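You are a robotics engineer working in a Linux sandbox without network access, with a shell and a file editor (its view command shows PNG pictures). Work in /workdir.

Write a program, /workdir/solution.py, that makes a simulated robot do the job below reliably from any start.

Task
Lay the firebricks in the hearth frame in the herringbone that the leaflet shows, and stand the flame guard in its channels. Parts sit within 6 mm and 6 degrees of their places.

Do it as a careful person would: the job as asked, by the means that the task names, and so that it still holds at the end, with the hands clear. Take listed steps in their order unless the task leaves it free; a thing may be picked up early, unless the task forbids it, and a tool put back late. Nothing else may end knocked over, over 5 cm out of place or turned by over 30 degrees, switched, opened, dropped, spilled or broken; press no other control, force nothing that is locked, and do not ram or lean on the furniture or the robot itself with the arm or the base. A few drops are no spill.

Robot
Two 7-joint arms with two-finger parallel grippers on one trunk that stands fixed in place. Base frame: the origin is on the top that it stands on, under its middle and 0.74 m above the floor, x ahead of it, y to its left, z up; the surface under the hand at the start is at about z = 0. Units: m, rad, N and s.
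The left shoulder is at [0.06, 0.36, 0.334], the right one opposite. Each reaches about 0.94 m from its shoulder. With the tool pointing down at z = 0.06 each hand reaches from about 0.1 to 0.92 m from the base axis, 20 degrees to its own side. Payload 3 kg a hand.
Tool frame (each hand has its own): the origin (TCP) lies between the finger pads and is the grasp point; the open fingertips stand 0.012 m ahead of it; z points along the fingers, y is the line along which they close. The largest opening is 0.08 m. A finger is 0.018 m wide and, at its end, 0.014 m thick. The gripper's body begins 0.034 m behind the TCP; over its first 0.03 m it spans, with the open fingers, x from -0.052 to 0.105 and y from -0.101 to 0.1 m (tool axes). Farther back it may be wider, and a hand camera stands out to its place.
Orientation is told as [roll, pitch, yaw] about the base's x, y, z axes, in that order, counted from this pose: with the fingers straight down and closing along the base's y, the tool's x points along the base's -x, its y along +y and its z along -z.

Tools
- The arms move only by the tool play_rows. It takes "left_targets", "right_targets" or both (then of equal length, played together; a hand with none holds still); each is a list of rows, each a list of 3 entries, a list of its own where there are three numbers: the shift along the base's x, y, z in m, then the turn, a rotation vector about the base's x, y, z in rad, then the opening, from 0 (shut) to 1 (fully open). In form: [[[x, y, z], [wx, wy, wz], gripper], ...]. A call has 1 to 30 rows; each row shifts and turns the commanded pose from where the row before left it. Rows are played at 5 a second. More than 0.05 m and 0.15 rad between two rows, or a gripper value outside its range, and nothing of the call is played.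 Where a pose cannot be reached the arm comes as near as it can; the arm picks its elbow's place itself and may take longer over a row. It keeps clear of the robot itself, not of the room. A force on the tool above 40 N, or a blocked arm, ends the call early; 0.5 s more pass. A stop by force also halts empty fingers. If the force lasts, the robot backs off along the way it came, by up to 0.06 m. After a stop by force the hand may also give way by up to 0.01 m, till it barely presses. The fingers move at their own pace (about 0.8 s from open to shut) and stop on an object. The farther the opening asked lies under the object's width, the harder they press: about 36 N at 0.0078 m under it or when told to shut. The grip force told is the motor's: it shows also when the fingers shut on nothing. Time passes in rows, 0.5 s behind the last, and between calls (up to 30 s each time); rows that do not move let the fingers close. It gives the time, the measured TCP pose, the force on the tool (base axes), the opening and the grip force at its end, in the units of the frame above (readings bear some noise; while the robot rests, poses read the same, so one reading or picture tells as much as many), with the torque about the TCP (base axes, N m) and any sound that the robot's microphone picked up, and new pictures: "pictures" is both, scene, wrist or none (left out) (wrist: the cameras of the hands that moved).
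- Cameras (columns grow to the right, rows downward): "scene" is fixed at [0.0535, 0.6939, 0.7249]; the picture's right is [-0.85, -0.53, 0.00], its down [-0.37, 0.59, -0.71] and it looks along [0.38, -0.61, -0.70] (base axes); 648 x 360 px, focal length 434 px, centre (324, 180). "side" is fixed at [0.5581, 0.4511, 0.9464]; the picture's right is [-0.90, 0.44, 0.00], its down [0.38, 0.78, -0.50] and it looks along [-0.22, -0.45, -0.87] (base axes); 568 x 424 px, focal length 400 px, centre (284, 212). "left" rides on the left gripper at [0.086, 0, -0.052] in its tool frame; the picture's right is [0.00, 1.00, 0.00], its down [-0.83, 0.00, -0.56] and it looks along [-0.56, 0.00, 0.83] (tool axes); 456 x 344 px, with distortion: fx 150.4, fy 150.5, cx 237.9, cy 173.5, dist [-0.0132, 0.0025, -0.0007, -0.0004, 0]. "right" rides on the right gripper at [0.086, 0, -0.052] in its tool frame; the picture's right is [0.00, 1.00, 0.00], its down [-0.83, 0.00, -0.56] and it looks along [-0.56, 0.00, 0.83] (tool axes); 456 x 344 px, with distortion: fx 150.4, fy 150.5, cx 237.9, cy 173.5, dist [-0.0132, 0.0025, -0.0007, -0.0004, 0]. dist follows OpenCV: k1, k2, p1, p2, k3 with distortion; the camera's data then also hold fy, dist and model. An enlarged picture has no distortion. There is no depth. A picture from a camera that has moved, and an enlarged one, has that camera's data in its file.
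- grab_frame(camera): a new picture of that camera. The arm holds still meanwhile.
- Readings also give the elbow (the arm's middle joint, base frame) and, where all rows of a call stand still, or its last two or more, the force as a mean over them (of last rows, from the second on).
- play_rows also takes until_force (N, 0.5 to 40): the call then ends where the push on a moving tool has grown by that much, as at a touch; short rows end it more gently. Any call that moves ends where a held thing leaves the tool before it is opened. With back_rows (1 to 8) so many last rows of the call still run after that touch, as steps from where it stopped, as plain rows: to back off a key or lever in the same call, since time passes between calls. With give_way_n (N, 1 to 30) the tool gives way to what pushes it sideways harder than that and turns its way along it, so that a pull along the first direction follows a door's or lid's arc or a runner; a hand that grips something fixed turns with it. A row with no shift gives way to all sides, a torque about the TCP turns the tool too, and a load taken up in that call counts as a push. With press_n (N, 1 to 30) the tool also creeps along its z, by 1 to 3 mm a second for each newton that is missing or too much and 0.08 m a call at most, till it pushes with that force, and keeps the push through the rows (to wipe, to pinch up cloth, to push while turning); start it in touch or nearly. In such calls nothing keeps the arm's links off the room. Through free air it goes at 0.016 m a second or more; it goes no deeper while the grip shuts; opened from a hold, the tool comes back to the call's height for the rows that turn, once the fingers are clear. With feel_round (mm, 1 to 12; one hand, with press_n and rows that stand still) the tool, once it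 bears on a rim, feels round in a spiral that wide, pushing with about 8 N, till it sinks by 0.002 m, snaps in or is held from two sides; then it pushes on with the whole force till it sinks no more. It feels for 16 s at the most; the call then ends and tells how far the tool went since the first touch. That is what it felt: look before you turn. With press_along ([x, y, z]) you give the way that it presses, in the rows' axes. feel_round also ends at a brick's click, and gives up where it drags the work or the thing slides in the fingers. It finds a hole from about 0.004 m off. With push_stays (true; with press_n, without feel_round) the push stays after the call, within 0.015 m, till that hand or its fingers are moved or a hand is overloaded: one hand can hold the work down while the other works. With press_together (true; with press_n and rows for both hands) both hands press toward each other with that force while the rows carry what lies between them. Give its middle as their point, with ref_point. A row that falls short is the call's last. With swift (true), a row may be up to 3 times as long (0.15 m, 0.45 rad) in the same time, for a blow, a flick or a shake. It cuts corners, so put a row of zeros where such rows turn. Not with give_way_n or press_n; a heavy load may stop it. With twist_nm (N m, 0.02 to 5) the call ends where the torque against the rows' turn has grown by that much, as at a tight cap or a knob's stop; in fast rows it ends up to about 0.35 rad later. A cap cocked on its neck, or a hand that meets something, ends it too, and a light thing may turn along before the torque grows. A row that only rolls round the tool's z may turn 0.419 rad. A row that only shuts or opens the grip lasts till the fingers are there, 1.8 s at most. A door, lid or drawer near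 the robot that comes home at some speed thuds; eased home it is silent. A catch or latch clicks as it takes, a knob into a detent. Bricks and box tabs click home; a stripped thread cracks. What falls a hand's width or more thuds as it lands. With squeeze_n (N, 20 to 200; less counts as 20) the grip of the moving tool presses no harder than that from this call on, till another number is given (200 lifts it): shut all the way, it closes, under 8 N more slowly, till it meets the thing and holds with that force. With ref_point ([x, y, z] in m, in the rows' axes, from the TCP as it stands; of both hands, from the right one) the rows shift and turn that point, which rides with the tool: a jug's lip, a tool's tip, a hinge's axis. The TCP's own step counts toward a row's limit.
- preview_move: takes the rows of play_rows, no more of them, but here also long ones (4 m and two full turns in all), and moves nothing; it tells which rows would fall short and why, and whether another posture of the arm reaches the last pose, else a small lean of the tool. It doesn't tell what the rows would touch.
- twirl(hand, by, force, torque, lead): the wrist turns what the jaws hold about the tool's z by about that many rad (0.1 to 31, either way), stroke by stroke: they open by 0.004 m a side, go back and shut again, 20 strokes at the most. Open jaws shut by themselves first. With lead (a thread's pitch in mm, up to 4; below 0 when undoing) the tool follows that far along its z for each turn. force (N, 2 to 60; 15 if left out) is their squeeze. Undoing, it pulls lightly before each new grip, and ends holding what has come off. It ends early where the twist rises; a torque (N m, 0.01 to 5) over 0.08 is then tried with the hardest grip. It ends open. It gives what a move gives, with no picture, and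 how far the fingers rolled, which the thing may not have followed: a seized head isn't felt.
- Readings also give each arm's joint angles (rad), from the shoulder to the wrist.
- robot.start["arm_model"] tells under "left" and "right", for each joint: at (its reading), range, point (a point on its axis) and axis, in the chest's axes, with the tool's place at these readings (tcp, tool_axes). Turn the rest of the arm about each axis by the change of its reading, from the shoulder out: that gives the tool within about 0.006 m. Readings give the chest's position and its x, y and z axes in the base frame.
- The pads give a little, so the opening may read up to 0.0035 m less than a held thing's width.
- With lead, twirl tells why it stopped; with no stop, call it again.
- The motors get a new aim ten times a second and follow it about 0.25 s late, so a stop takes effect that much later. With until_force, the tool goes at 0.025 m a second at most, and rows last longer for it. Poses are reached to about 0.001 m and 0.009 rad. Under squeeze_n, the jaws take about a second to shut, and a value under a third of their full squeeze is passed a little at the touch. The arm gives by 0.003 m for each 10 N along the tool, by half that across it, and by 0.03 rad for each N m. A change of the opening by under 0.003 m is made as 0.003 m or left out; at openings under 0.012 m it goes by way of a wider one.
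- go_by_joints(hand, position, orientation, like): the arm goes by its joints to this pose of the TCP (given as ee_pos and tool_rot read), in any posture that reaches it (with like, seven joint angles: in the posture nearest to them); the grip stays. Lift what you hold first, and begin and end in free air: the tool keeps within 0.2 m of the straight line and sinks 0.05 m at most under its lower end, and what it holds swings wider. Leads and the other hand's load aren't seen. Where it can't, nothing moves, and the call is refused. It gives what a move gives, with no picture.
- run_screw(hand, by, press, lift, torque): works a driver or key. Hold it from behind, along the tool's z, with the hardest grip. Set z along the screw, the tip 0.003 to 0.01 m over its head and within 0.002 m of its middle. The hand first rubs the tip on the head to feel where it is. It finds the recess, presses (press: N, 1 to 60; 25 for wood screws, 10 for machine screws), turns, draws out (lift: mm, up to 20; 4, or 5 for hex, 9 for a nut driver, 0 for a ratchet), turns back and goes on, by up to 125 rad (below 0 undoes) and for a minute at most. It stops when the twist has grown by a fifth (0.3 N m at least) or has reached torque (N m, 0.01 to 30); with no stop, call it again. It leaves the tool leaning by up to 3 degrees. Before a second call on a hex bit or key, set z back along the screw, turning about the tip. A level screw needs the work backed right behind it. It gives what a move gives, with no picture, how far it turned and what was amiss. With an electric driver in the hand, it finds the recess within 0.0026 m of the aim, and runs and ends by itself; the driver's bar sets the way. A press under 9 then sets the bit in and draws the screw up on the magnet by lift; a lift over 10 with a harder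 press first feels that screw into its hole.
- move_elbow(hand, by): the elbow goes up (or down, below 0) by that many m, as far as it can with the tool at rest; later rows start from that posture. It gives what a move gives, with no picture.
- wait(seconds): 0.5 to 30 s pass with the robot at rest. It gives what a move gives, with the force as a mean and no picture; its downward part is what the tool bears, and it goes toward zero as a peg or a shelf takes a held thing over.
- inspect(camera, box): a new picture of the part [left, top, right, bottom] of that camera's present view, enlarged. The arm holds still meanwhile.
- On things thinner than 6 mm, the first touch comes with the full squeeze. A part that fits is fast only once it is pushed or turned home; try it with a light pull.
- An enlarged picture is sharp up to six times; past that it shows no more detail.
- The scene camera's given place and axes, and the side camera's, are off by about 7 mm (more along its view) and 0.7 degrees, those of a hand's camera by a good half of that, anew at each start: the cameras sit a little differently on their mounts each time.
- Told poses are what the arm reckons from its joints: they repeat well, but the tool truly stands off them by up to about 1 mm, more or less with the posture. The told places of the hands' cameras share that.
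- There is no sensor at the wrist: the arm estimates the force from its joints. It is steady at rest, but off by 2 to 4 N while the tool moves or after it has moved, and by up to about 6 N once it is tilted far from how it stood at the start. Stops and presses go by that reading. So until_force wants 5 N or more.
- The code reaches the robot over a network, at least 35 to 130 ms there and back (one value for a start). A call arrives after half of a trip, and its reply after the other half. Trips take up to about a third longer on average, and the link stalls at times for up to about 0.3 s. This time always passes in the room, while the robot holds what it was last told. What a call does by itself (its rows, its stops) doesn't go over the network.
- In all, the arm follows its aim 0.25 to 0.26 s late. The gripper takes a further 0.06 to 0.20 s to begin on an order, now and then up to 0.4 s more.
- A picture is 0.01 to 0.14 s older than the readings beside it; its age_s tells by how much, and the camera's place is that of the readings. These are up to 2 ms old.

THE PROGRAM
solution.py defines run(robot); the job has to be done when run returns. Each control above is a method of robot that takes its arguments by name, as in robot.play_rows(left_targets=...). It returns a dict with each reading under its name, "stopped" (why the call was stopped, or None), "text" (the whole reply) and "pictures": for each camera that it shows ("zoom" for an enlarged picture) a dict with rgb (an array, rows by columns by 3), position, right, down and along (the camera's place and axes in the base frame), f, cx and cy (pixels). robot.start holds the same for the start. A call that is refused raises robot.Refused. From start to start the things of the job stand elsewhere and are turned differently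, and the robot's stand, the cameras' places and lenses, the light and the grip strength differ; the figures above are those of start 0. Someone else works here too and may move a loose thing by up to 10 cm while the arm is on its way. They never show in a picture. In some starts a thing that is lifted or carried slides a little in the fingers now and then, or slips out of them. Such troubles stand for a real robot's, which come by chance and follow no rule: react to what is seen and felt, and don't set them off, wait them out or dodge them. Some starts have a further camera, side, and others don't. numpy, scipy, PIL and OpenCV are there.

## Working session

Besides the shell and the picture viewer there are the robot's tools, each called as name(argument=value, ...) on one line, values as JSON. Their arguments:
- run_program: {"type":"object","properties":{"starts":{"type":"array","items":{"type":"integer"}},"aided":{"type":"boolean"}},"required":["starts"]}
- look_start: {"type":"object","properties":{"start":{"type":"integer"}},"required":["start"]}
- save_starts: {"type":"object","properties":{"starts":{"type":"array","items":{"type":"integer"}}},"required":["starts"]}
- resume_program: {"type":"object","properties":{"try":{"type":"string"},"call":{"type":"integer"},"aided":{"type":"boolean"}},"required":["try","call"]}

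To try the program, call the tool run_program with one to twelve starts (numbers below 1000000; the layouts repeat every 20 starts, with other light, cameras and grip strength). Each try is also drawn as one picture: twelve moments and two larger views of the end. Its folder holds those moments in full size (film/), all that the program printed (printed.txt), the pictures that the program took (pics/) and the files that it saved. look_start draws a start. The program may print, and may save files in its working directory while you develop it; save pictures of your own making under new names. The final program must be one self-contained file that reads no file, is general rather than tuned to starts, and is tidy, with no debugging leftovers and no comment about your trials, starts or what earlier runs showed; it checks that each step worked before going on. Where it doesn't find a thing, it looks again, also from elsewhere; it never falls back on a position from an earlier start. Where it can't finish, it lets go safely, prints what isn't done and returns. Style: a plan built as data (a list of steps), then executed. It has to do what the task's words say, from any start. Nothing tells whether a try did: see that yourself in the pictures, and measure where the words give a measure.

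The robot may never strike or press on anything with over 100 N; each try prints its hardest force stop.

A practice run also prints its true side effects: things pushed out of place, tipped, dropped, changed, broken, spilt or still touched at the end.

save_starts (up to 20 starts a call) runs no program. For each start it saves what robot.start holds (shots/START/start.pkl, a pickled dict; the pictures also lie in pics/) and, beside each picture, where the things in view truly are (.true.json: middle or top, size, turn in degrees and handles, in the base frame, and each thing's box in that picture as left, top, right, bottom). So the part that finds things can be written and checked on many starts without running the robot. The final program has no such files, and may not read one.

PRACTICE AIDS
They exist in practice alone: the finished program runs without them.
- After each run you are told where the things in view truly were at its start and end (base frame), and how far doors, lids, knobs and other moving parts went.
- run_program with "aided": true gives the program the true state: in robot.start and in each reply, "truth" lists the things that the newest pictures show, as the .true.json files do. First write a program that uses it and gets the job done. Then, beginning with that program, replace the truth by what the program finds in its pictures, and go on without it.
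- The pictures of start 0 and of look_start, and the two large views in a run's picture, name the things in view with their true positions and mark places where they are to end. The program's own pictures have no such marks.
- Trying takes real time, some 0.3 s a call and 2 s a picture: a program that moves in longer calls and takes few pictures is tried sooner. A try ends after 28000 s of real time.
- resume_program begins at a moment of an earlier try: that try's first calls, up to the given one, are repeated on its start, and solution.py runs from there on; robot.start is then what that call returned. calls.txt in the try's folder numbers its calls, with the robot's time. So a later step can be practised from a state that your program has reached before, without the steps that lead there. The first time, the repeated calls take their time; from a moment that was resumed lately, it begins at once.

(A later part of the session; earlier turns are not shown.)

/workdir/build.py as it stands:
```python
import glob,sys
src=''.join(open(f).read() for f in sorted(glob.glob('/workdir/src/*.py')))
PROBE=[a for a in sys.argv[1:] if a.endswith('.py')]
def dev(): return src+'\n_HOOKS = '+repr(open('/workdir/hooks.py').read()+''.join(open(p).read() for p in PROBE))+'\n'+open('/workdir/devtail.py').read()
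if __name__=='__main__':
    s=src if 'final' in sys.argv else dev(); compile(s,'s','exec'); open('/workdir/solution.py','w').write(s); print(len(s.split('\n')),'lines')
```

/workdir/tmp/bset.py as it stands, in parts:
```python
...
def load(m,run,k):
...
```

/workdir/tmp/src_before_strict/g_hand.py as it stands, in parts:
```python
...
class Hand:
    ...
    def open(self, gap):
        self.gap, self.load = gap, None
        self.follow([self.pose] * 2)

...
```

```bash
cd /workdir && grep -v 040_start62 tmp/b_s1.txt | cut -c1-160; grep -v -E "swing" runs/052_start110/out.txt | awk -F'[][]' '$2>=400 && $2<=560' | grep -v "is_seated True" | cut -c1-170 | head -50; sed -n 196,203p runs/052_start112/calls.txt; python - <<'E'
import pickle,numpy as np
st,log=pickle.load(open('runs/052_start112/log.pkl','rb'))
for k in range(197,202):
    n,a,r=log[k]; print(k,n,len(a.get('right_targets',[])),r if isinstance(r,str) else (r.get('right_ee_pos'),r.get('right_tool_rot'),r.get('right_joint angles'),[l for l in r['text'].split('\n') if l.strip() and not l.startswith(('left_','right_','clock','chest'))][:3]))
E
```

```text
244 cases
('040_start65', 845) 16s FALSE 1(243.3,-151.2,13.4 y-80.2 t77.1) m0.83/123 | MISSED lo [0.275, -0.145, 0.015] y-173.0 t0 | MISSED sq [0.351, -0.136, 0.015] y-17
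('040_start66', 490) 20s FALSE 1(349.9,-3.2,36.0 y28.7 t0.7) m0.72/189 | MISSED lo [0.362, -0.026, 0.037] y-62.0 t0 | MISSED sq [0.353, -0.01, 0.015] y80.0 t0
('040_start66', 516) 14s MISSED sq [0.353, -0.01, 0.015] y80.0 t0
('040_start66', 542) 14s MISSED sq [0.353, -0.01, 0.015] y80.0 t0
('043_start70', 566) 16s MISSED lo [0.262, -0.05, 0.037] y134.0 t0
('043_start70', 592) 16s MISSED lo [0.302, -0.051, 0.015] y-176.0 t0
('049_start102', 536) 1s FALSE 1(440.2,-469.8,19.9 y74.4 t0.7) m0.97/116 | FALSE 2(511.7,-219.1,15.2 y102.1 t3.1) m0.99/89
('052_start110', 442) 20s FALSE 2(295.7,49.4,16.7 y4.1 t1.4) m0.64/232 | MISSED lo [0.272, 0.021, 0.015] y-86.0 t0 | MISSED sq [0.321, 0.051, 0.015] y94.0 t0
('052_start110', 468) 15s MISSED lo [0.272, 0.021, 0.015] y-86.0 t0
('052_start112', 232) 5s FALSE 2(341.8,-182.7,33.7 y0.1 t64.1) m0.91/110 | MISSED lo [0.342, -0.173, 0.025] y-180.0 t29
bad 28 time 1333.134140256
[404] take True opening 0.0513 q[ 0.7  0.8  0.6  1.8 -0.3  0.9  1. ] 19s
[408] DROP at (307.5,76.4,53.5 y-73.2 t0.4) clay
[408] put_aside TROUBLE dropped
[408] lay TROUBLE dropped
[417] find_frame (326.4,-23.9,1.0 y-175.8 t0.1) m0.98/111 err[0.1 1.1 0.9] 0.2/0.1 11s
[442] find_guard (510.9,-363.8,37.9 y90.3 t0.4) m0.88/223 err[ 0.9  1.2 -0.1] 0.3/0.4 waits True truth [([0.51, -0.365, 0.038], -90.0, 0, [0.008, 0.068])] 14s
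[442] follow_hearth (326.6,-24.3,-0.1 y-175.9 t0.1) m0.99/270 err[ 0.3  0.8 -0.1] 0.1/0.1 1s
[442] is_seated False off(-0.2,-1.8,-0.0 y-0.3 t0.0) 1(321.3,52.3,14.7 y-176.2 t0.1) m1.00/194 err[ 0.3  1.3 -0.3] -0.2/0.1 0s
[442] is_seated False off(-0.7,0.6,4.0 y0.2 t8.0) 2(273.7,22.8,18.9 y-85.7 t7.9) m0.59/180 err[1.7 1.8 3.9] 0.3/7.9 2s
[442] find_parts laid 8 loose 3 wall -0.648 guard (510.9,-363.8,37.9 y90.3 t0.4) m0.88/223 err[ 0.9  1.2 -0.1] 0.3/0.4
[468] find_guard (511.0,-363.4,37.8 y90.2 t0.4) m0.92/251 err[ 1.   1.6 -0.2] 0.2/0.4 waits True truth [([0.51, -0.365, 0.038], -90.0, 0, [0.008, 0.068])] 14s
[468] follow_hearth (326.4,-24.4,0.1 y-175.9 t0.1) m0.99/272 err[0.1 0.6 0.1] 0.1/0.1 1s
[468] find_parts laid 8 loose 3 wall -0.648 guard (511.0,-363.4,37.8 y90.2 t0.4) m0.92/251 err[ 1.   1.6 -0.2] 0.2/0.4
[468] lay ==== the square brick at column 3, row 1
[468] choose None 0s
[468] choose ROUGH left cost 0.00 room 6.2 brick (287.3,21.2,36.7 y128.3 t1.4) tool (0.0,0.0,10.0 y180.0 t0.0) aside 0.0 0s
[478] take True opening 0.0484 q[ 0.9  0.2  0.   2.7 -0.   0.3 -3.1] 47s
[482] STOP play_rows stopped in row 20 (left hand): the force on the tool changed by as much as was asked; the commanded pose now lies on the row's line, as far along as 
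[482] touch True short [ 0.2 -0.2 11.6] F[0.2, 0.4, -0.3] 2(370.3,262.4,18.7 y90.2 t0.1) m0.98/289 err[ 0.3  0.4 -0.3] 0.2/0.1 8s
[484] put_aside (370.0,262.8,67.8 y-89.8 t0.1) 27s
[514] find_guard (511.1,-363.7,37.7 y90.2 t0.1) m0.89/261 err[ 1.1  1.3 -0.3] 0.2/0.1 waits True truth [([0.51, -0.365, 0.038], -90.0, 0, [0.008, 0.068])] 16s
[514] follow_hearth (326.7,-24.5,-0.0 y-175.8 t0.1) m0.98/274 err[0.3 0.6 0. ] 0.2/0.1 1s
[514] find_parts laid 10 loose 2 wall -0.648 guard (511.1,-363.7,37.7 y90.2 t0.1) m0.89/261 err[ 1.1  1.3 -0.3] 0.2/0.1
[514] lay ==== the long brick at column 4, row 4
[514] choose left cost 0.03 room 14.9 brick (370.1,261.8,20.4 y-89.6 t0.9) tool (0.0,0.0,15.0 y180.0 t0.0) aside 0 1s
[523] take True opening 0.0483 q[ 0.1  0.1  0.2  2.9 -0.   0.1 -1.3] 36s
[525] check_hold tool-in-brick (-0.4,0.5,14.9 y179.9 t0.6) 2(368.7,261.4,53.4 y-89.5 t0.2) m1.00/333 err[-0.3 -0.6 -0.6] 0.5/0.2 0s
[529] check_hold tool-in-brick (-0.6,-0.1,14.2 y-179.9 t1.0) 2(257.1,-104.8,44.5 y-176.0 t0.4) m1.00/263 err[ 0.1 -0.8  0.5] -0.0/-0.6 0s
[529] follow_hearth (325.3,-25.3,0.3 y-175.5 t0.0) m1.00/44 err[-0.9 -0.3  0.3] 0.5/0.0 0s
[529] aim [ 0.3 -0.1] free [-0.9 -1.1 -0. ] 0s
[532] DROP at (252.9,-110.1,42.8 y-175.5 t0.4) clay
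[532] let_in TROUBLE dropped
[532] bring TROUBLE dropped
[532] lay TROUBLE dropped
[542] find_frame (326.0,-23.9,1.3 y-175.9 t0.1) m0.92/74 err[-0.3  1.1  1.2] 0.1/0.1 16s
196 251.7 s inspect
197 251.8 s inspect
198 252.1 s preview_move
199 257.5 s play_rows
200 258.5 s play_rows
201 260.1 s play_rows
202 261.8 s play_rows
203 263.6 s play_rows
197 preview_move 25 (None, None, None, ['every row is in reach'])
198 play_rows 24 ([0.3418, -0.1758, 0.0591], [-0.002, 0.003, 0.002], [0.351, 0.126, 0.18, 2.894, -0.176, 0.129, 0.703], ["right joints allow a turn about the tool's z of: [2.269, -5.061]"])
199 play_rows 2 ([0.3417, -0.176, 0.0589], [-0.002, 0.003, 0.002], [0.349, 0.127, 0.18, 2.896, -0.176, 0.127, 0.702], ["right joints allow a turn about the tool's z of: [2.269, -5.061]"])
200 play_rows 2 ([0.3428, -0.171, 0.064], [0.007, -0.004, 0.006], [0.335, 0.112, 0.211, 2.894, -0.143, 0.133, 0.681], ["right joints allow a turn about the tool's z of: [2.269, -5.061]"])
201 play_rows 2 ([0.3428, -0.1713, 0.0636], [0.007, -0.004, 0.006], [0.335, 0.113, 0.209, 2.894, -0.143, 0.133, 0.681], ["right joints allow a turn about the tool's z of: [1.571, -5.061]"])
```

```bash
cd /workdir && python build.py final && awk 'length>140' solution.py; python -m pyflakes solution.py 2>/dev/null | head; grep -n -i -E "start [0-9]|trial|debug|earlier|TODO|open\(['\"]" solution.py | head; cp solution.py tmp/final_v3.py; cat tmp/t95.py
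```

```text
2182 lines
import sys,glob,os,cv2,numpy as np
sys.path.insert(0,'/workdir'); import sc
run=sys.argv[1]; N=dict(F='hearth frame',L='long firebrick',S='square firebrick',G='flame guard'); tiles=[]
for line in open(f'tmp/end{run}.txt'):
    n,rest=line.split(' ',1); T=[]
    for it in rest.split(';'):
        k,x,y,a=it.split(); T.append(dict(name=N[k],centre=[float(x),float(y),0.034 if k=='G' else 0.015],yaw=float(a),tilt=0))
    m,mx,cnt,c,g=sc.score(T); print(n,'bricks',cnt,'cells',c,f'max {mx[0]:.1f} mm {mx[1]:.0f} deg; guard {g[0]:.1f} mm {g[1]:.0f} deg')
    f,G=T[0],T[-1]; up=np.array(G['centre'][:2])-f['centre'][:2]; up/=np.linalg.norm(up); rt=np.array([up[1],-up[0]])
    im=np.full((200,200,3),255,np.uint8)
    for t in T[1:]:
        h=dict(zip(N.values(),[0,(.047,.022),(.022,.022),(.11,.002)]))[t['name']]; a=np.radians(t['yaw']); R=np.array([[np.cos(a),-np.sin(a)],[np.sin(a),np.cos(a)]])
        P=np.array([(1,1),(1,-1),(-1,-1),(-1,1)])*h@R.T+np.array(t['centre'][:2])-f['centre'][:2]
        cv2.fillConvexPoly(im,np.int32(np.c_[100+700*P@rt,100-700*P@up]),(0,0,0) if 'guard' in t['name'] else (60,90,200))
    cv2.putText(im,n,(2,197),0,0.5,(0,0,0))
    z=sorted(glob.glob(f'runs/{run}_start{n}/pics/*_zoom.png'),key=lambda f:int(os.path.basename(f).split('_')[0]))
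    tiles.append(np.hstack([cv2.resize(cv2.imread(z[1]),(266,200)),im]))
while len(tiles)%3: tiles.append(np.zeros_like(tiles[0]))
cv2.imwrite('tmp/m.png',np.vstack([np.hstack(tiles[i:i+3]) for i in range(0,len(tiles),3)]))
```

run_program(starts=[120,121,122,123,124,125,126,127,128,129])

```text
start 120: the program ran to its end; ended at 704 s after 530 calls; force stops 0; side effects: none; picture: runs/053_start120/film.png
truly, at the start (base frame, m): hearth frame middle [0.294, -0.054, 0.015], turned -101.0 degrees; long firebrick middle [0.346, -0.499, 0.018], turned 86.0 degrees; square firebrick middle [0.442, -0.398, 0.019], turned 72.0 degrees; long firebrick middle [0.329, -0.293, 0.019], turned -93.0 degrees; square firebrick middle [0.447, -0.285, 0.019], turned -30.0 degrees; long firebrick middle [0.226, -0.442, 0.019], turned 28.0 degrees; long firebrick middle [0.224, -0.29, 0.019], turned -18.0 degrees; long firebrick middle [0.32, 0.371, 0.019], turned 82.0 degrees; long firebrick middle [0.497, 0.264, 0.019], turned -173.0 degrees; long firebrick middle [0.232, 0.217, 0.019], turned -93.0 degrees; square firebrick middle [0.368, 0.25, 0.019], turned -135.0 degrees; square firebrick middle [0.437, 0.373, 0.019], turned -152.0 degrees; long firebrick middle [0.236, 0.32, 0.019], turned -91.0 degrees; flame guard middle [0.49, -0.368, 0.038], turned -93.0 degrees; parts board middle [0.356, -0.361, 0.017], turned -93.0 degrees; firebrick hearth leaflet middle [0.646, -0.067, 0.133], turned -91.0 degrees
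truly, at the end (base frame, m): hearth frame middle [0.294, -0.054, 0.015], turned -101.0 degrees; long firebrick middle [0.343, -0.013, 0.015], turned 169.0 degrees; square firebrick middle [0.376, 0.032, 0.015], turned 79.0 degrees; long firebrick middle [0.226, -0.092, 0.015], turned 169.0 degrees; square firebrick middle [0.192, -0.137, 0.015], turned 169.0 degrees; long firebrick middle [0.304, -0.082, 0.015], turned 79.0 degrees; long firebrick middle [0.265, -0.151, 0.015], turned -11.0 degrees; long firebrick middle [0.303, 0.046, 0.015], turned -11.0 degrees; long firebrick middle [0.225, 0.035, 0.015], turned 79.0 degrees; long firebrick middle [0.264, -0.022, 0.015], turned -101.0 degrees; square firebrick middle [0.358, -0.066, 0.015], turned 170.0 degrees; square firebrick middle [0.211, -0.038, 0.015], turned 169.0 degrees; long firebrick middle [0.344, -0.14, 0.015], turned 79.0 degrees; flame guard middle [0.398, -0.073, 0.034], turned -101.0 degrees; parts board middle [0.355, -0.361, 0.017], turned -93.0 degrees
The hearth is finished.

start 121: the program ran to its end; ended at 854 s after 623 calls; force stops 0; side effects: none; picture: runs/053_start121/film.png
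truly, at the start (base frame, m): hearth frame middle [0.388, -0.033, 0.015], turned 87.0 degrees; long firebrick middle [0.387, -0.5, 0.018], turned 13.0 degrees; square firebrick middle [0.403, -0.403, 0.019], turned 35.0 degrees; long firebrick middle [0.339, -0.273, 0.019], turned -177.0 degrees; square firebrick middle [0.442, -0.317, 0.019], turned -36.0 degrees; long firebrick middle [0.203, -0.462, 0.018], turned -48.0 degrees; long firebrick middle [0.207, -0.272, 0.018], turned 40.0 degrees; long firebrick middle [0.469, 0.278, 0.019], turned -92.0 degrees; long firebrick middle [0.319, 0.349, 0.019], turned -99.0 degrees; long firebrick middle [0.218, 0.194, 0.019], turned -67.0 degrees; square firebrick middle [0.321, 0.204, 0.019], turned -158.0 degrees; square firebrick middle [0.452, 0.398, 0.018], turned -155.0 degrees; long firebrick middle [0.235, 0.362, 0.019], turned -99.0 degrees; flame guard middle [0.51, -0.365, 0.038], turned -90.0 degrees; firebrick hearth leaflet middle [0.647, -0.048, 0.133], turned -90.0 degrees; parts board middle [0.375, -0.365, 0.017], turned -90.0 degrees
truly, at the end (base frame, m): hearth frame middle [0.388, -0.033, 0.015], turned 87.0 degrees; long firebrick middle [0.391, -0.133, 0.015], turned 177.0 degrees; square firebrick middle [0.323, -0.028, 0.015], turned 87.0 degrees; long firebrick middle [0.45, 0.014, 0.015], turned 177.0 degrees; square firebrick middle [0.472, -0.038, 0.015], turned -3.0 degrees; long firebrick middle [0.375, -0.007, 0.015], turned -93.0 degrees; long firebrick middle [0.344, -0.08, 0.015], turned -3.0 degrees; long firebrick middle [0.468, -0.113, 0.015], turned -94.0 degrees; long firebrick middle [0.421, -0.06, 0.015], turned 87.0 degrees; long firebrick middle [0.404, 0.066,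 0.015], turned 177.0 degrees; square firebrick middle [0.478, 0.062, 0.015], turned 177.0 degrees; square firebrick middle [0.317, -0.129, 0.015], turned 86.0 degrees; long firebrick middle [0.326, 0.046, 0.015], turned 87.0 degrees; flame guard middle [0.282, -0.026, 0.034], turned -93.0 degrees; parts board middle [0.376, -0.365, 0.017], turned -90.0 degrees
lay brick 7: the right hand has lost what it held
The hearth is finished.

start 122: the program ran to its end; ended at 853 s after 663 calls; force stops 0; side effects: none; picture: runs/053_start122/film.png
truly, at the start (base frame, m): hearth frame middle [0.34, -0.092, 0.015], turned 6.0 degrees; long firebrick middle [0.328, -0.476, 0.019], turned -83.0 degrees; square firebrick middle [0.441, -0.468, 0.019], turned 164.0 degrees; long firebrick middle [0.313, -0.345, 0.019], turned -83.0 degrees; square firebrick middle [0.385, -0.343, 0.019], turned -24.0 degrees; long firebrick middle [0.22, -0.418, 0.019], turned 170.0 degrees; long firebrick middle [0.224, -0.294, 0.019], turned 171.0 degrees; long firebrick middle [0.27, 0.128, 0.019], turned -129.0 degrees; long firebrick middle [0.345, 0.281, 0.019], turned -90.0 degrees; long firebrick middle [0.441, 0.24, 0.019], turned 10.0 degrees; square firebrick middle [0.49, 0.123, 0.019], turned 166.0 degrees; square firebrick middle [0.276, 0.314, 0.019], turned -16.0 degrees; long firebrick middle [0.246, 0.236, 0.019], turned 0.0 degrees; flame guard middle [0.484, -0.391, 0.038], turned -83.0 degrees; firebrick hearth leaflet middle [0.652, -0.097, 0.133], turned -90.0 degrees; parts board middle [0.375, 0.215, 0.004], turned -90.0 degrees
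truly, at the end (base frame, m): hearth frame middle [0.34, -0.092, 0.015], turned 6.0 degrees; long firebrick middle [0.364, -0.073, 0.015], turned 6.0 degrees; square firebrick middle [0.333, -0.025, 0.015], turned -174.0 degrees; long firebrick middle [0.318, -0.128, 0.015], turned 5.0 degrees; square firebrick middle [0.447, -0.166, 0.015], turned 6.0 degrees; long firebrick middle [0.409, -0.019, 0.015], turned 5.0 degrees; long firebrick middle [0.241, -0.111, 0.015], turned -84.0 degrees; long firebrick middle [0.396, -0.145, 0.015], turned 96.0 degrees; long firebrick middle [0.441, -0.091, 0.015], turned -84.0 degrees; long firebrick middle [0.274, -0.182, 0.015], turned 6.0 degrees; square firebrick middle [0.348, -0.176, 0.015], turned -175.0 degrees; square firebrick middle [0.234, -0.036, 0.015], turned -84.0 degrees; long firebrick middle [0.286, -0.056, 0.015], turned -84.0 degrees; flame guard middle [0.329, 0.013, 0.034], turned 6.0 degrees
lay brick 1: the brick is not where it was
lay brick 1: the left hand has lost what it held
lay brick 6: the right hand has lost what it held
The hearth is finished.

start 123: the program ran to its end; ended at 694 s after 512 calls; force stops 0; side effects: none; picture: runs/053_start123/film.png
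truly, at the start (base frame, m): hearth frame middle [0.355, -0.08, 0.015], turned 176.0 degrees; long firebrick middle [0.36, -0.503, 0.017], turned -5.0 degrees; square firebrick middle [0.43, -0.415, 0.019], turned -90.0 degrees; long firebrick middle [0.345, -0.299, 0.019], turned -90.0 degrees; square firebrick middle [0.427, -0.293, 0.019], turned -168.0 degrees; long firebrick middle [0.249, -0.411, 0.019], turned 160.0 degrees; long firebrick middle [0.216, -0.273, 0.019], turned 154.0 degrees; long firebrick middle [0.502, 0.354, 0.019], turned -121.0 degrees; long firebrick middle [0.365, 0.324, 0.019], turned -47.0 degrees; long firebrick middle [0.209, 0.212, 0.019], turned -146.0 degrees; square firebrick middle [0.42, 0.205, 0.019], turned 168.0 degrees; square firebrick middle [0.502, 0.241, 0.019], turned 27.0 degrees; long firebrick middle [0.248, 0.335, 0.019], turned -71.0 degrees; flame guard middle [0.51, -0.365, 0.038], turned -90.0 degrees; parts board middle [0.375, -0.365, 0.017], turned -90.0 degrees; firebrick hearth leaflet middle [0.646, -0.041, 0.133], turned -91.0 degrees
truly, at the end (base frame, m): hearth frame middle [0.355, -0.08, 0.015], turned 176.0 degrees; long firebrick middle [0.329, -0.092, 0.015], turned 176.0 degrees; square firebrick middle [0.35, -0.144, 0.015], turned -4.0 degrees; long firebrick middle [0.309, -0.017, 0.015], turned -94.0 degrees; square firebrick middle [0.261, 0.012, 0.015], turned 176.0 degrees; long firebrick middle [0.275, -0.14, 0.015], turned 175.0 degrees; long firebrick middle [0.402, -0.124, 0.015], turned 86.0 degrees; long firebrick middle [0.436, 0.0, 0.015], turned 176.0 degrees; long firebrick middle [0.256, -0.063, 0.015], turned -94.0 degrees; long firebrick middle [0.383, -0.046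, 0.015], turned 176.0 degrees; square firebrick middle [0.361, 0.005, 0.015], turned 176.0 degrees; square firebrick middle [0.45, -0.153, 0.015], turned -94.0 degrees; long firebrick middle [0.456, -0.078, 0.015], turned -94.0 degrees; flame guard middle [0.348, -0.185, 0.034], turned -4.0 degrees; parts board middle [0.374, -0.365, 0.017], turned -90.0 degrees
lay brick 5: the brick is not where it was
The hearth is finished.

start 124: the program ran to its end; ended at 680 s after 533 calls; force stops 0; side effects: none; picture: runs/053_start124/film.png
truly, at the start (base frame, m): hearth frame middle [0.378, -0.042, 0.015], turned -87.0 degrees; long firebrick middle [0.35, -0.502, 0.019], turned -79.0 degrees; square firebrick middle [0.439, -0.46, 0.019], turned -22.0 degrees; long firebrick middle [0.333, -0.308, 0.019], turned -93.0 degrees; square firebrick middle [0.406, -0.313, 0.019], turned 39.0 degrees; long firebrick middle [0.22, -0.474, 0.019], turned 152.0 degrees; long firebrick middle [0.208, -0.284, 0.019], turned -94.0 degrees; long firebrick middle [0.528, 0.232, 0.019], turned -76.0 degrees; long firebrick middle [0.35, 0.348, 0.019], turned 7.0 degrees; long firebrick middle [0.24, 0.161, 0.019], turned -156.0 degrees; square firebrick middle [0.44, 0.202, 0.019], turned -31.0 degrees; square firebrick middle [0.474, 0.336, 0.019], turned -150.0 degrees; long firebrick middle [0.208, 0.286, 0.018], turned 92.0 degrees; flame guard middle [0.493, -0.384, 0.038], turned -93.0 degrees; firebrick hearth leaflet middle [0.645, -0.066, 0.133], turned -91.0 degrees; parts board middle [0.359, -0.376, 0.017], turned -93.0 degrees
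truly, at the end (base frame, m): hearth frame middle [0.378, -0.042, 0.015], turned -87.0 degrees; long firebrick middle [0.343, -0.019, 0.015], turned -86.0 degrees; square firebrick middle [0.437, 0.062, 0.015], turned 3.0 degrees; long firebrick middle [0.361, 0.057, 0.015], turned 3.0 degrees; square firebrick middle [0.444, -0.039, 0.015], turned 93.0 degrees; long firebrick middle [0.395, -0.066, 0.015], turned -87.0 degrees; long firebrick middle [0.416, 0.01, 0.015], turned 3.0 degrees; long firebrick middle [0.288, 0.027, 0.015], turned -87.0 degrees; long firebrick middle [0.374, -0.143, 0.015], turned 3.0 degrees; long firebrick middle [0.322, -0.095, 0.015], turned -177.0 degrees; square firebrick middle [0.294, -0.047, 0.015], turned -86.0 degrees; square firebrick middle [0.3, -0.147, 0.015], turned -177.0 degrees; long firebrick middle [0.448, -0.113, 0.015], turned 93.0 degrees; flame guard middle [0.483, -0.036, 0.034], turned -86.0 degrees; parts board middle [0.358, -0.376, 0.017], turned -93.0 degrees
The hearth is finished.

start 125: the program ran to its end; ended at 746 s after 559 calls; force stops 0; side effects: none; picture: runs/053_start125/film.png
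truly, at the start (base frame, m): hearth frame middle [0.339, -0.052, 0.015], turned 7.0 degrees; long firebrick middle [0.345, -0.431, 0.019], turned -90.0 degrees; square firebrick middle [0.43, -0.415, 0.019], turned -90.0 degrees; long firebrick middle [0.348, -0.317, 0.019], turned 96.0 degrees; square firebrick middle [0.43, -0.315, 0.019], turned -90.0 degrees; long firebrick middle [0.207, -0.448, 0.018], turned 129.0 degrees; long firebrick middle [0.26, -0.299, 0.019], turned -90.0 degrees; long firebrick middle [0.524, 0.301, 0.019], turned -178.0 degrees; long firebrick middle [0.426, 0.224, 0.019], turned 101.0 degrees; long firebrick middle [0.222, 0.192, 0.019], turned 169.0 degrees; square firebrick middle [0.54, 0.225, 0.018], turned 19.0 degrees; square firebrick middle [0.502, 0.385, 0.019], turned -152.0 degrees; long firebrick middle [0.336, 0.339, 0.019], turned -66.0 degrees; flame guard middle [0.51, -0.365, 0.038], turned -90.0 degrees; parts board middle [0.375, -0.365, 0.017], turned -90.0 degrees; firebrick hearth leaflet middle [0.641, -0.05, 0.133], turned -90.0 degrees
truly, at the end (base frame, m): hearth frame middle [0.339, -0.052, 0.015], turned 7.0 degrees; long firebrick middle [0.363, -0.034, 0.015], turned -173.0 degrees; square firebrick middle [0.332, 0.014, 0.015], turned 7.0 degrees; long firebrick middle [0.44, -0.049, 0.015], turned -83.0 degrees; square firebrick middle [0.449, -0.124, 0.015], turned -83.0 degrees; long firebrick middle [0.406, 0.023, 0.015], turned -173.0 degrees; long firebrick middle [0.284, -0.019, 0.015], turned -82.0 degrees; long firebrick middle [0.277, -0.145, 0.015], turned -173.0 degrees; long firebrick middle [0.397, -0.104, 0.015], turned 97.0 degrees; long firebrick middle [0.319, -0.089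, 0.015], turned -173.0 degrees; square firebrick middle [0.232, 0.001, 0.015], turned 7.0 degrees; square firebrick middle [0.351, -0.135, 0.015], turned -173.0 degrees; long firebrick middle [0.241, -0.074, 0.015], turned 97.0 degrees; flame guard middle [0.326, 0.053, 0.034], turned 7.0 degrees; parts board middle [0.376, -0.366, 0.017], turned -89.0 degrees
lay brick 1: the brick is not where it was
The hearth is finished.

start 126: the program ran to its end; ended at 780 s after 578 calls; force stops 0; side effects: none; picture: runs/053_start126/film.png
truly, at the start (base frame, m): hearth frame middle [0.338, -0.093, 0.015], turned 170.0 degrees; long firebrick middle [0.325, -0.493, 0.019], turned 49.0 degrees; square firebrick middle [0.418, -0.527, 0.019], turned -71.0 degrees; long firebrick middle [0.337, -0.375, 0.019], turned -96.0 degrees; square firebrick middle [0.445, -0.4, 0.019], turned -171.0 degrees; long firebrick middle [0.239, -0.498, 0.019], turned -96.0 degrees; long firebrick middle [0.237, -0.329, 0.019], turned -71.0 degrees; long firebrick middle [0.334, 0.184, 0.019], turned -92.0 degrees; long firebrick middle [0.423, 0.326, 0.019], turned 154.0 degrees; long firebrick middle [0.214, 0.218, 0.019], turned 174.0 degrees; square firebrick middle [0.427, 0.23, 0.019], turned 96.0 degrees; square firebrick middle [0.516, 0.209, 0.019], turned 46.0 degrees; long firebrick middle [0.272, 0.325, 0.019], turned -92.0 degrees; flame guard middle [0.494, -0.458, 0.038], turned -96.0 degrees; firebrick hearth leaflet middle [0.641, -0.1, 0.133], turned -90.0 degrees; parts board middle [0.367, 0.249, 0.004], turned -92.0 degrees
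truly, at the end (base frame, m): hearth frame middle [0.338, -0.093, 0.015], turned 170.0 degrees; long firebrick middle [0.381, -0.142, 0.015], turned -100.0 degrees; square firebrick middle [0.425, -0.176, 0.015], turned -10.0 degrees; long firebrick middle [0.439, -0.102, 0.015], turned -101.0 degrees; square firebrick middle [0.255, 0.007, 0.015], turned -100.0 degrees; long firebrick middle [0.31, -0.105, 0.015], turned -10.0 degrees; long firebrick middle [0.253, -0.145, 0.015], turned 170.0 degrees; long firebrick middle [0.3, -0.027, 0.015], turned -100.0 degrees; long firebrick middle [0.427, -0.024, 0.015], turned 170.0 degrees; long firebrick middle [0.241, -0.066, 0.015], turned 79.0 degrees; square firebrick middle [0.352, -0.01, 0.015], turned 80.0 degrees; square firebrick middle [0.327, -0.159, 0.015], turned -11.0 degrees; long firebrick middle [0.369, -0.064, 0.015], turned -11.0 degrees; flame guard middle [0.318, -0.197, 0.034], turned -10.0 degrees
lay brick 11: the brick is not where it was
The hearth is finished.

start 127: the program ran to its end; ended at 753 s after 572 calls; force stops 0; side effects: none; picture: runs/053_start127/film.png
truly, at the start (base frame, m): hearth frame middle [0.342, -0.042, 0.015], turned 8.0 degrees; long firebrick middle [0.343, -0.442, 0.019], turned -89.0 degrees; square firebrick middle [0.431, -0.473, 0.019], turned 90.0 degrees; long firebrick middle [0.342, -0.311, 0.019], turned -89.0 degrees; square firebrick middle [0.427, -0.326, 0.019], turned -89.0 degrees; long firebrick middle [0.215, -0.471, 0.019], turned -163.0 degrees; long firebrick middle [0.237, -0.277, 0.019], turned -129.0 degrees; long firebrick middle [0.345, 0.199, 0.019], turned -90.0 degrees; long firebrick middle [0.492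, 0.391, 0.019], turned -140.0 degrees; long firebrick middle [0.217, 0.217, 0.019], turned -154.0 degrees; square firebrick middle [0.523, 0.208, 0.019], turned 91.0 degrees; square firebrick middle [0.546, 0.29, 0.017], turned 79.0 degrees; long firebrick middle [0.249, 0.325, 0.019], turned -86.0 degrees; flame guard middle [0.507, -0.375, 0.038], turned -89.0 degrees; firebrick hearth leaflet middle [0.641, -0.05, 0.133], turned -90.0 degrees; parts board middle [0.375, 0.265, 0.004], turned -90.0 degrees
truly, at the end (base frame, m): hearth frame middle [0.342, -0.042, 0.015], turned 8.0 degrees; long firebrick middle [0.244, -0.065, 0.015], turned 98.0 degrees; square firebrick middle [0.232, 0.009, 0.015], turned -171.0 degrees; long firebrick middle [0.399, -0.093, 0.015], turned -82.0 degrees; square firebrick middle [0.452, -0.111, 0.015], turned -82.0 degrees; long firebrick middle [0.406, 0.035, 0.015], turned 8.0 degrees; long firebrick middle [0.364, -0.023, 0.015], turned 8.0 degrees; long firebrick middle [0.442, -0.037, 0.015], turned -82.0 degrees; long firebrick middle [0.28, -0.136, 0.015], turned -171.0 degrees; long firebrick middle [0.322, -0.079, 0.015], turned -171.0 degrees; square firebrick middle [0.354, -0.125, 0.015], turned 99.0 degrees; square firebrick middle [0.332, 0.024, 0.015], turned 99.0 degrees; long firebrick middle [0.287, -0.008, 0.015], turned 98.0 degrees; flame guard middle [0.327, 0.063, 0.034], turned 8.0 degrees; parts board middle [0.372, -0.376, 0.017], turned -90.0 degrees
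lay brick 1: the left hand has lost what it held
The hearth is finished.

start 128: the program ran to its end; ended at 787 s after 595 calls; force stops 0; side effects: none; picture: runs/053_start128/film.png
truly, at the start (base frame, m): hearth frame middle [0.35, -0.06, 0.015], turned 98.0 degrees; long firebrick middle [0.353, -0.464, 0.019], turned -26.0 degrees; square firebrick middle [0.449, -0.438, 0.019], turned -73.0 degrees; long firebrick middle [0.325, -0.297, 0.019], turned -87.0 degrees; square firebrick middle [0.411, -0.308, 0.019], turned -87.0 degrees; long firebrick middle [0.215, -0.439, 0.019], turned 139.0 degrees; long firebrick middle [0.24, -0.302, 0.019], turned -87.0 degrees; long firebrick middle [0.226, 0.356, 0.019], turned 62.0 degrees; long firebrick middle [0.544, 0.244, 0.016], turned 123.0 degrees; long firebrick middle [0.241, 0.198, 0.019], turned 34.0 degrees; square firebrick middle [0.349, 0.191, 0.019], turned -148.0 degrees; square firebrick middle [0.48, 0.377, 0.019], turned -61.0 degrees; long firebrick middle [0.331, 0.354, 0.019], turned -92.0 degrees; flame guard middle [0.493, -0.354, 0.038], turned -87.0 degrees; firebrick hearth leaflet middle [0.641, -0.05, 0.133], turned -90.0 degrees; parts board middle [0.359, -0.361, 0.017], turned -87.0 degrees
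truly, at the end (base frame, m): hearth frame middle [0.35, -0.06, 0.015], turned 98.0 degrees; long firebrick middle [0.373, -0.158, 0.015], turned 7.0 degrees; square firebrick middle [0.298, -0.168, 0.015], turned 97.0 degrees; long firebrick middle [0.402, -0.003, 0.015], turned 7.0 degrees; square firebrick middle [0.42, 0.05, 0.015], turned -82.0 degrees; long firebrick middle [0.331, -0.037, 0.015], turned -83.0 degrees; long firebrick middle [0.316, -0.115, 0.015], turned -173.0 degrees; long firebrick middle [0.275, 0.004, 0.015], turned 97.0 degrees; long firebrick middle [0.443, -0.124, 0.015], turned 97.0 degrees; long firebrick middle [0.346, 0.04, 0.015], turned 8.0 degrees; square firebrick middle [0.285, -0.069, 0.015], turned -172.0 degrees; square firebrick middle [0.433, -0.05, 0.015], turned -83.0 degrees; long firebrick middle [0.388, -0.08, 0.015], turned -83.0 degrees; flame guard middle [0.245, -0.075, 0.034], turned -82.0 degrees; parts board middle [0.358, -0.361, 0.017], turned -87.0 degrees
lay brick 3: the left hand has lost what it held
The hearth is finished.

start 129: the program ran to its end; ended at 862 s after 607 calls; force stops 0; side effects: none; picture: runs/053_start129/film.png
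truly, at the start (base frame, m): hearth frame middle [0.349, 0.064, 0.015], turned -17.0 degrees; long firebrick middle [0.232, -0.391, 0.019], turned -14.0 degrees; square firebrick middle [0.434, -0.351, 0.019], turned 9.0 degrees; long firebrick middle [0.368, -0.225, 0.019], turned 33.0 degrees; square firebrick middle [0.342, -0.352, 0.019], turned -58.0 degrees; long firebrick middle [0.223, -0.308, 0.019], turned 0.0 degrees; long firebrick middle [0.203, -0.16, 0.018], turned -5.0 degrees; long firebrick middle [0.345, 0.299, 0.019], turned -90.0 degrees; long firebrick middle [0.345, 0.431, 0.019], turned -90.0 degrees; long firebrick middle [0.207, 0.282, 0.018], turned -126.0 degrees; square firebrick middle [0.21, 0.402, 0.018], turned -40.0 degrees; square firebrick middle [0.529, 0.399, 0.019], turned 156.0 degrees; long firebrick middle [0.434, 0.506, 0.018], turned -113.0 degrees; flame guard middle [0.51, -0.265, 0.038], turned -90.0 degrees; firebrick hearth leaflet middle [0.641, 0.05, 0.133], turned -90.0 degrees; parts board middle [0.375, 0.365, 0.004], turned -90.0 degrees
truly, at the end (base frame, m): hearth frame middle [0.349, 0.064, 0.015], turned -17.0 degrees; long firebrick middle [0.376, 0.072, 0.015], turned 164.0 degrees; square firebrick middle [0.367, 0.127, 0.015], turned 74.0 degrees; long firebrick middle [0.252, 0.007, 0.015], turned -17.0 degrees; square firebrick middle [0.419, -0.046, 0.015], turned 162.0 degrees; long firebrick middle [0.25, 0.085, 0.015], turned 74.0 degrees; long firebrick middle [0.314, 0.04, 0.015], turned 164.0 degrees; long firebrick middle [0.441, 0.025, 0.015], turned -107.0 degrees; long firebrick middle [0.312, 0.118, 0.015], turned 73.0 degrees; long firebrick middle [0.439, 0.106, 0.015], turned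 -17.0 degrees; square firebrick middle [0.272, 0.157, 0.015], turned 73.0 degrees; square firebrick middle [0.322, -0.017, 0.015], turned -107.0 degrees; long firebrick middle [0.379, -0.006, 0.015], turned 74.0 degrees; flame guard middle [0.38, 0.164, 0.034], turned -17.0 degrees; parts board middle [0.375, 0.365, 0.004], turned -90.0 degrees
The hearth is finished.
```

```bash
cd /workdir && cat > tmp/end053.txt <<'E'
120 F .294 -.054 -101;L .343 -.013 169;S .376 .032 79;L .226 -.092 169;S .192 -.137 169;L .304 -.082 79;L .265 -.151 -11;L .303 .046 -11;L .225 .035 79;L .264 -.022 -101;S .358 -.066 170;S .211 -.038 169;L .344 -.14 79;G .398 -.073 -101
121 F .388 -.033 87;L .391 -.133 177;S .323 -.028 87;L .45 .014 177;S .472 -.038 -3;L .375 -.007 -93;L .344 -.08 -3;L .468 -.113 -94;L .421 -.06 87;L .404 .066 177;S .478 .062 177;S .317 -.129 86;L .326 .046 87;G .282 -.026 -93
122 F .34 -.092 6;L .364 -.073 6;S .333 -.025 -174;L .318 -.128 5;S .447 -.166 6;L .409 -.019 5;L .241 -.111 -84;L .396 -.145 96;L .441 -.091 -84;L .274 -.182 6;S .348 -.176 -175;S .234 -.036 -84;L .286 -.056 -84;G .329 .013 6
123 F .355 -.08 176;L .329 -.092 176;S .35 -.144 -4;L .309 -.017 -94;S .261 .012 176;L .275 -.14 175;L .402 -.124 86;L .436 0 176;L .256 -.063 -94;L .383 -.046 176;S .361 .005 176;S .45 -.153 -94;L .456 -.078 -94;G .348 -.185 -4
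124 F .378 -.042 -87;L .343 -.019 -86;S .437 .062 3;L .361 .057 3;S .444 -.039 93;L .395 -.066 -87;L .416 .01 3;L .288 .027 -87;L .374 -.143 3;L .322 -.095 -177;S .294 -.047 -86;S .3 -.147 -177;L .448 -.113 93;G .483 -.036 -86
125 F .339 -.052 7;L .363 -.034 -173;S .332 .014 7;L .44 -.049 -83;S .449 -.124 -83;L .406 .023 -173;L .284 -.019 -82;L .277 -.145 -173;L .397 -.104 97;L .319 -.089 -173;S .232 .001 7;S .351 -.135 -173;L .241 -.074 97;G .326 .053 7
126 F .338 -.093 170;L .381 -.142 -100;S .425 -.176 -10;L .439 -.102 -101;S .255 .007 -100;L .31 -.105 -10;L .253 -.145 170;L .3 -.027 -100;L .427 -.024 170;L .241 -.066 79;S .352 -.01 80;S .327 -.159 -11;L .369 -.064 -11;G .318 -.197 -10
127 F .342 -.042 8;L .244 -.065 98;S .232 .009 -171;L .399 -.093 -82;S .452 -.111 -82;L .406 .035 8;L .364 -.023 8;L .442 -.037 -82;L .28 -.136 -171;L .322 -.079 -171;S .354 -.125 99;S .332 .024 99;L .287 -.008 98;G .327 .063 8
128 F .35 -.06 98;L .373 -.158 7;S .298 -.168 97;L .402 -.003 7;S .42 .05 -82;L .331 -.037 -83;L .316 -.115 -173;L .275 .004 97;L .443 -.124 97;L .346 .04 8;S .285 -.069 -172;S .433 -.05 -83;L .388 -.08 -83;G .245 -.075 -82
129 F .349 .064 -17;L .376 .072 164;S .367 .127 74;L .252 .007 -17;S .419 -.046 162;L .25 .085 74;L .314 .04 164;L .441 .025 -107;L .312 .118 73;L .439 .106 -17;S .272 .157 73;S .322 -.017 -107;L .379 -.006 74;G .38 .164 -17
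E
python tmp/t95.py 053
```

```text
120 bricks 12 cells 20 max 1.9 mm 1 deg; guard 1.2 mm 0 deg
121 bricks 12 cells 20 max 1.8 mm 1 deg; guard 1.5 mm 0 deg
122 bricks 12 cells 20 max 1.5 mm 1 deg; guard 0.4 mm 0 deg
123 bricks 12 cells 20 max 2.2 mm 1 deg; guard 0.8 mm 0 deg
124 bricks 12 cells 20 max 2.8 mm 1 deg; guard 1.0 mm 1 deg
125 bricks 12 cells 20 max 2.3 mm 1 deg; guard 0.2 mm 0 deg
126 bricks 12 cells 20 max 1.3 mm 1 deg; guard 1.6 mm 0 deg
127 bricks 12 cells 20 max 1.8 mm 1 deg; guard 0.2 mm 0 deg
128 bricks 12 cells 20 max 1.7 mm 1 deg; guard 0.2 mm 0 deg
129 bricks 12 cells 20 max 2.5 mm 1 deg; guard 1.4 mm 0 deg
```

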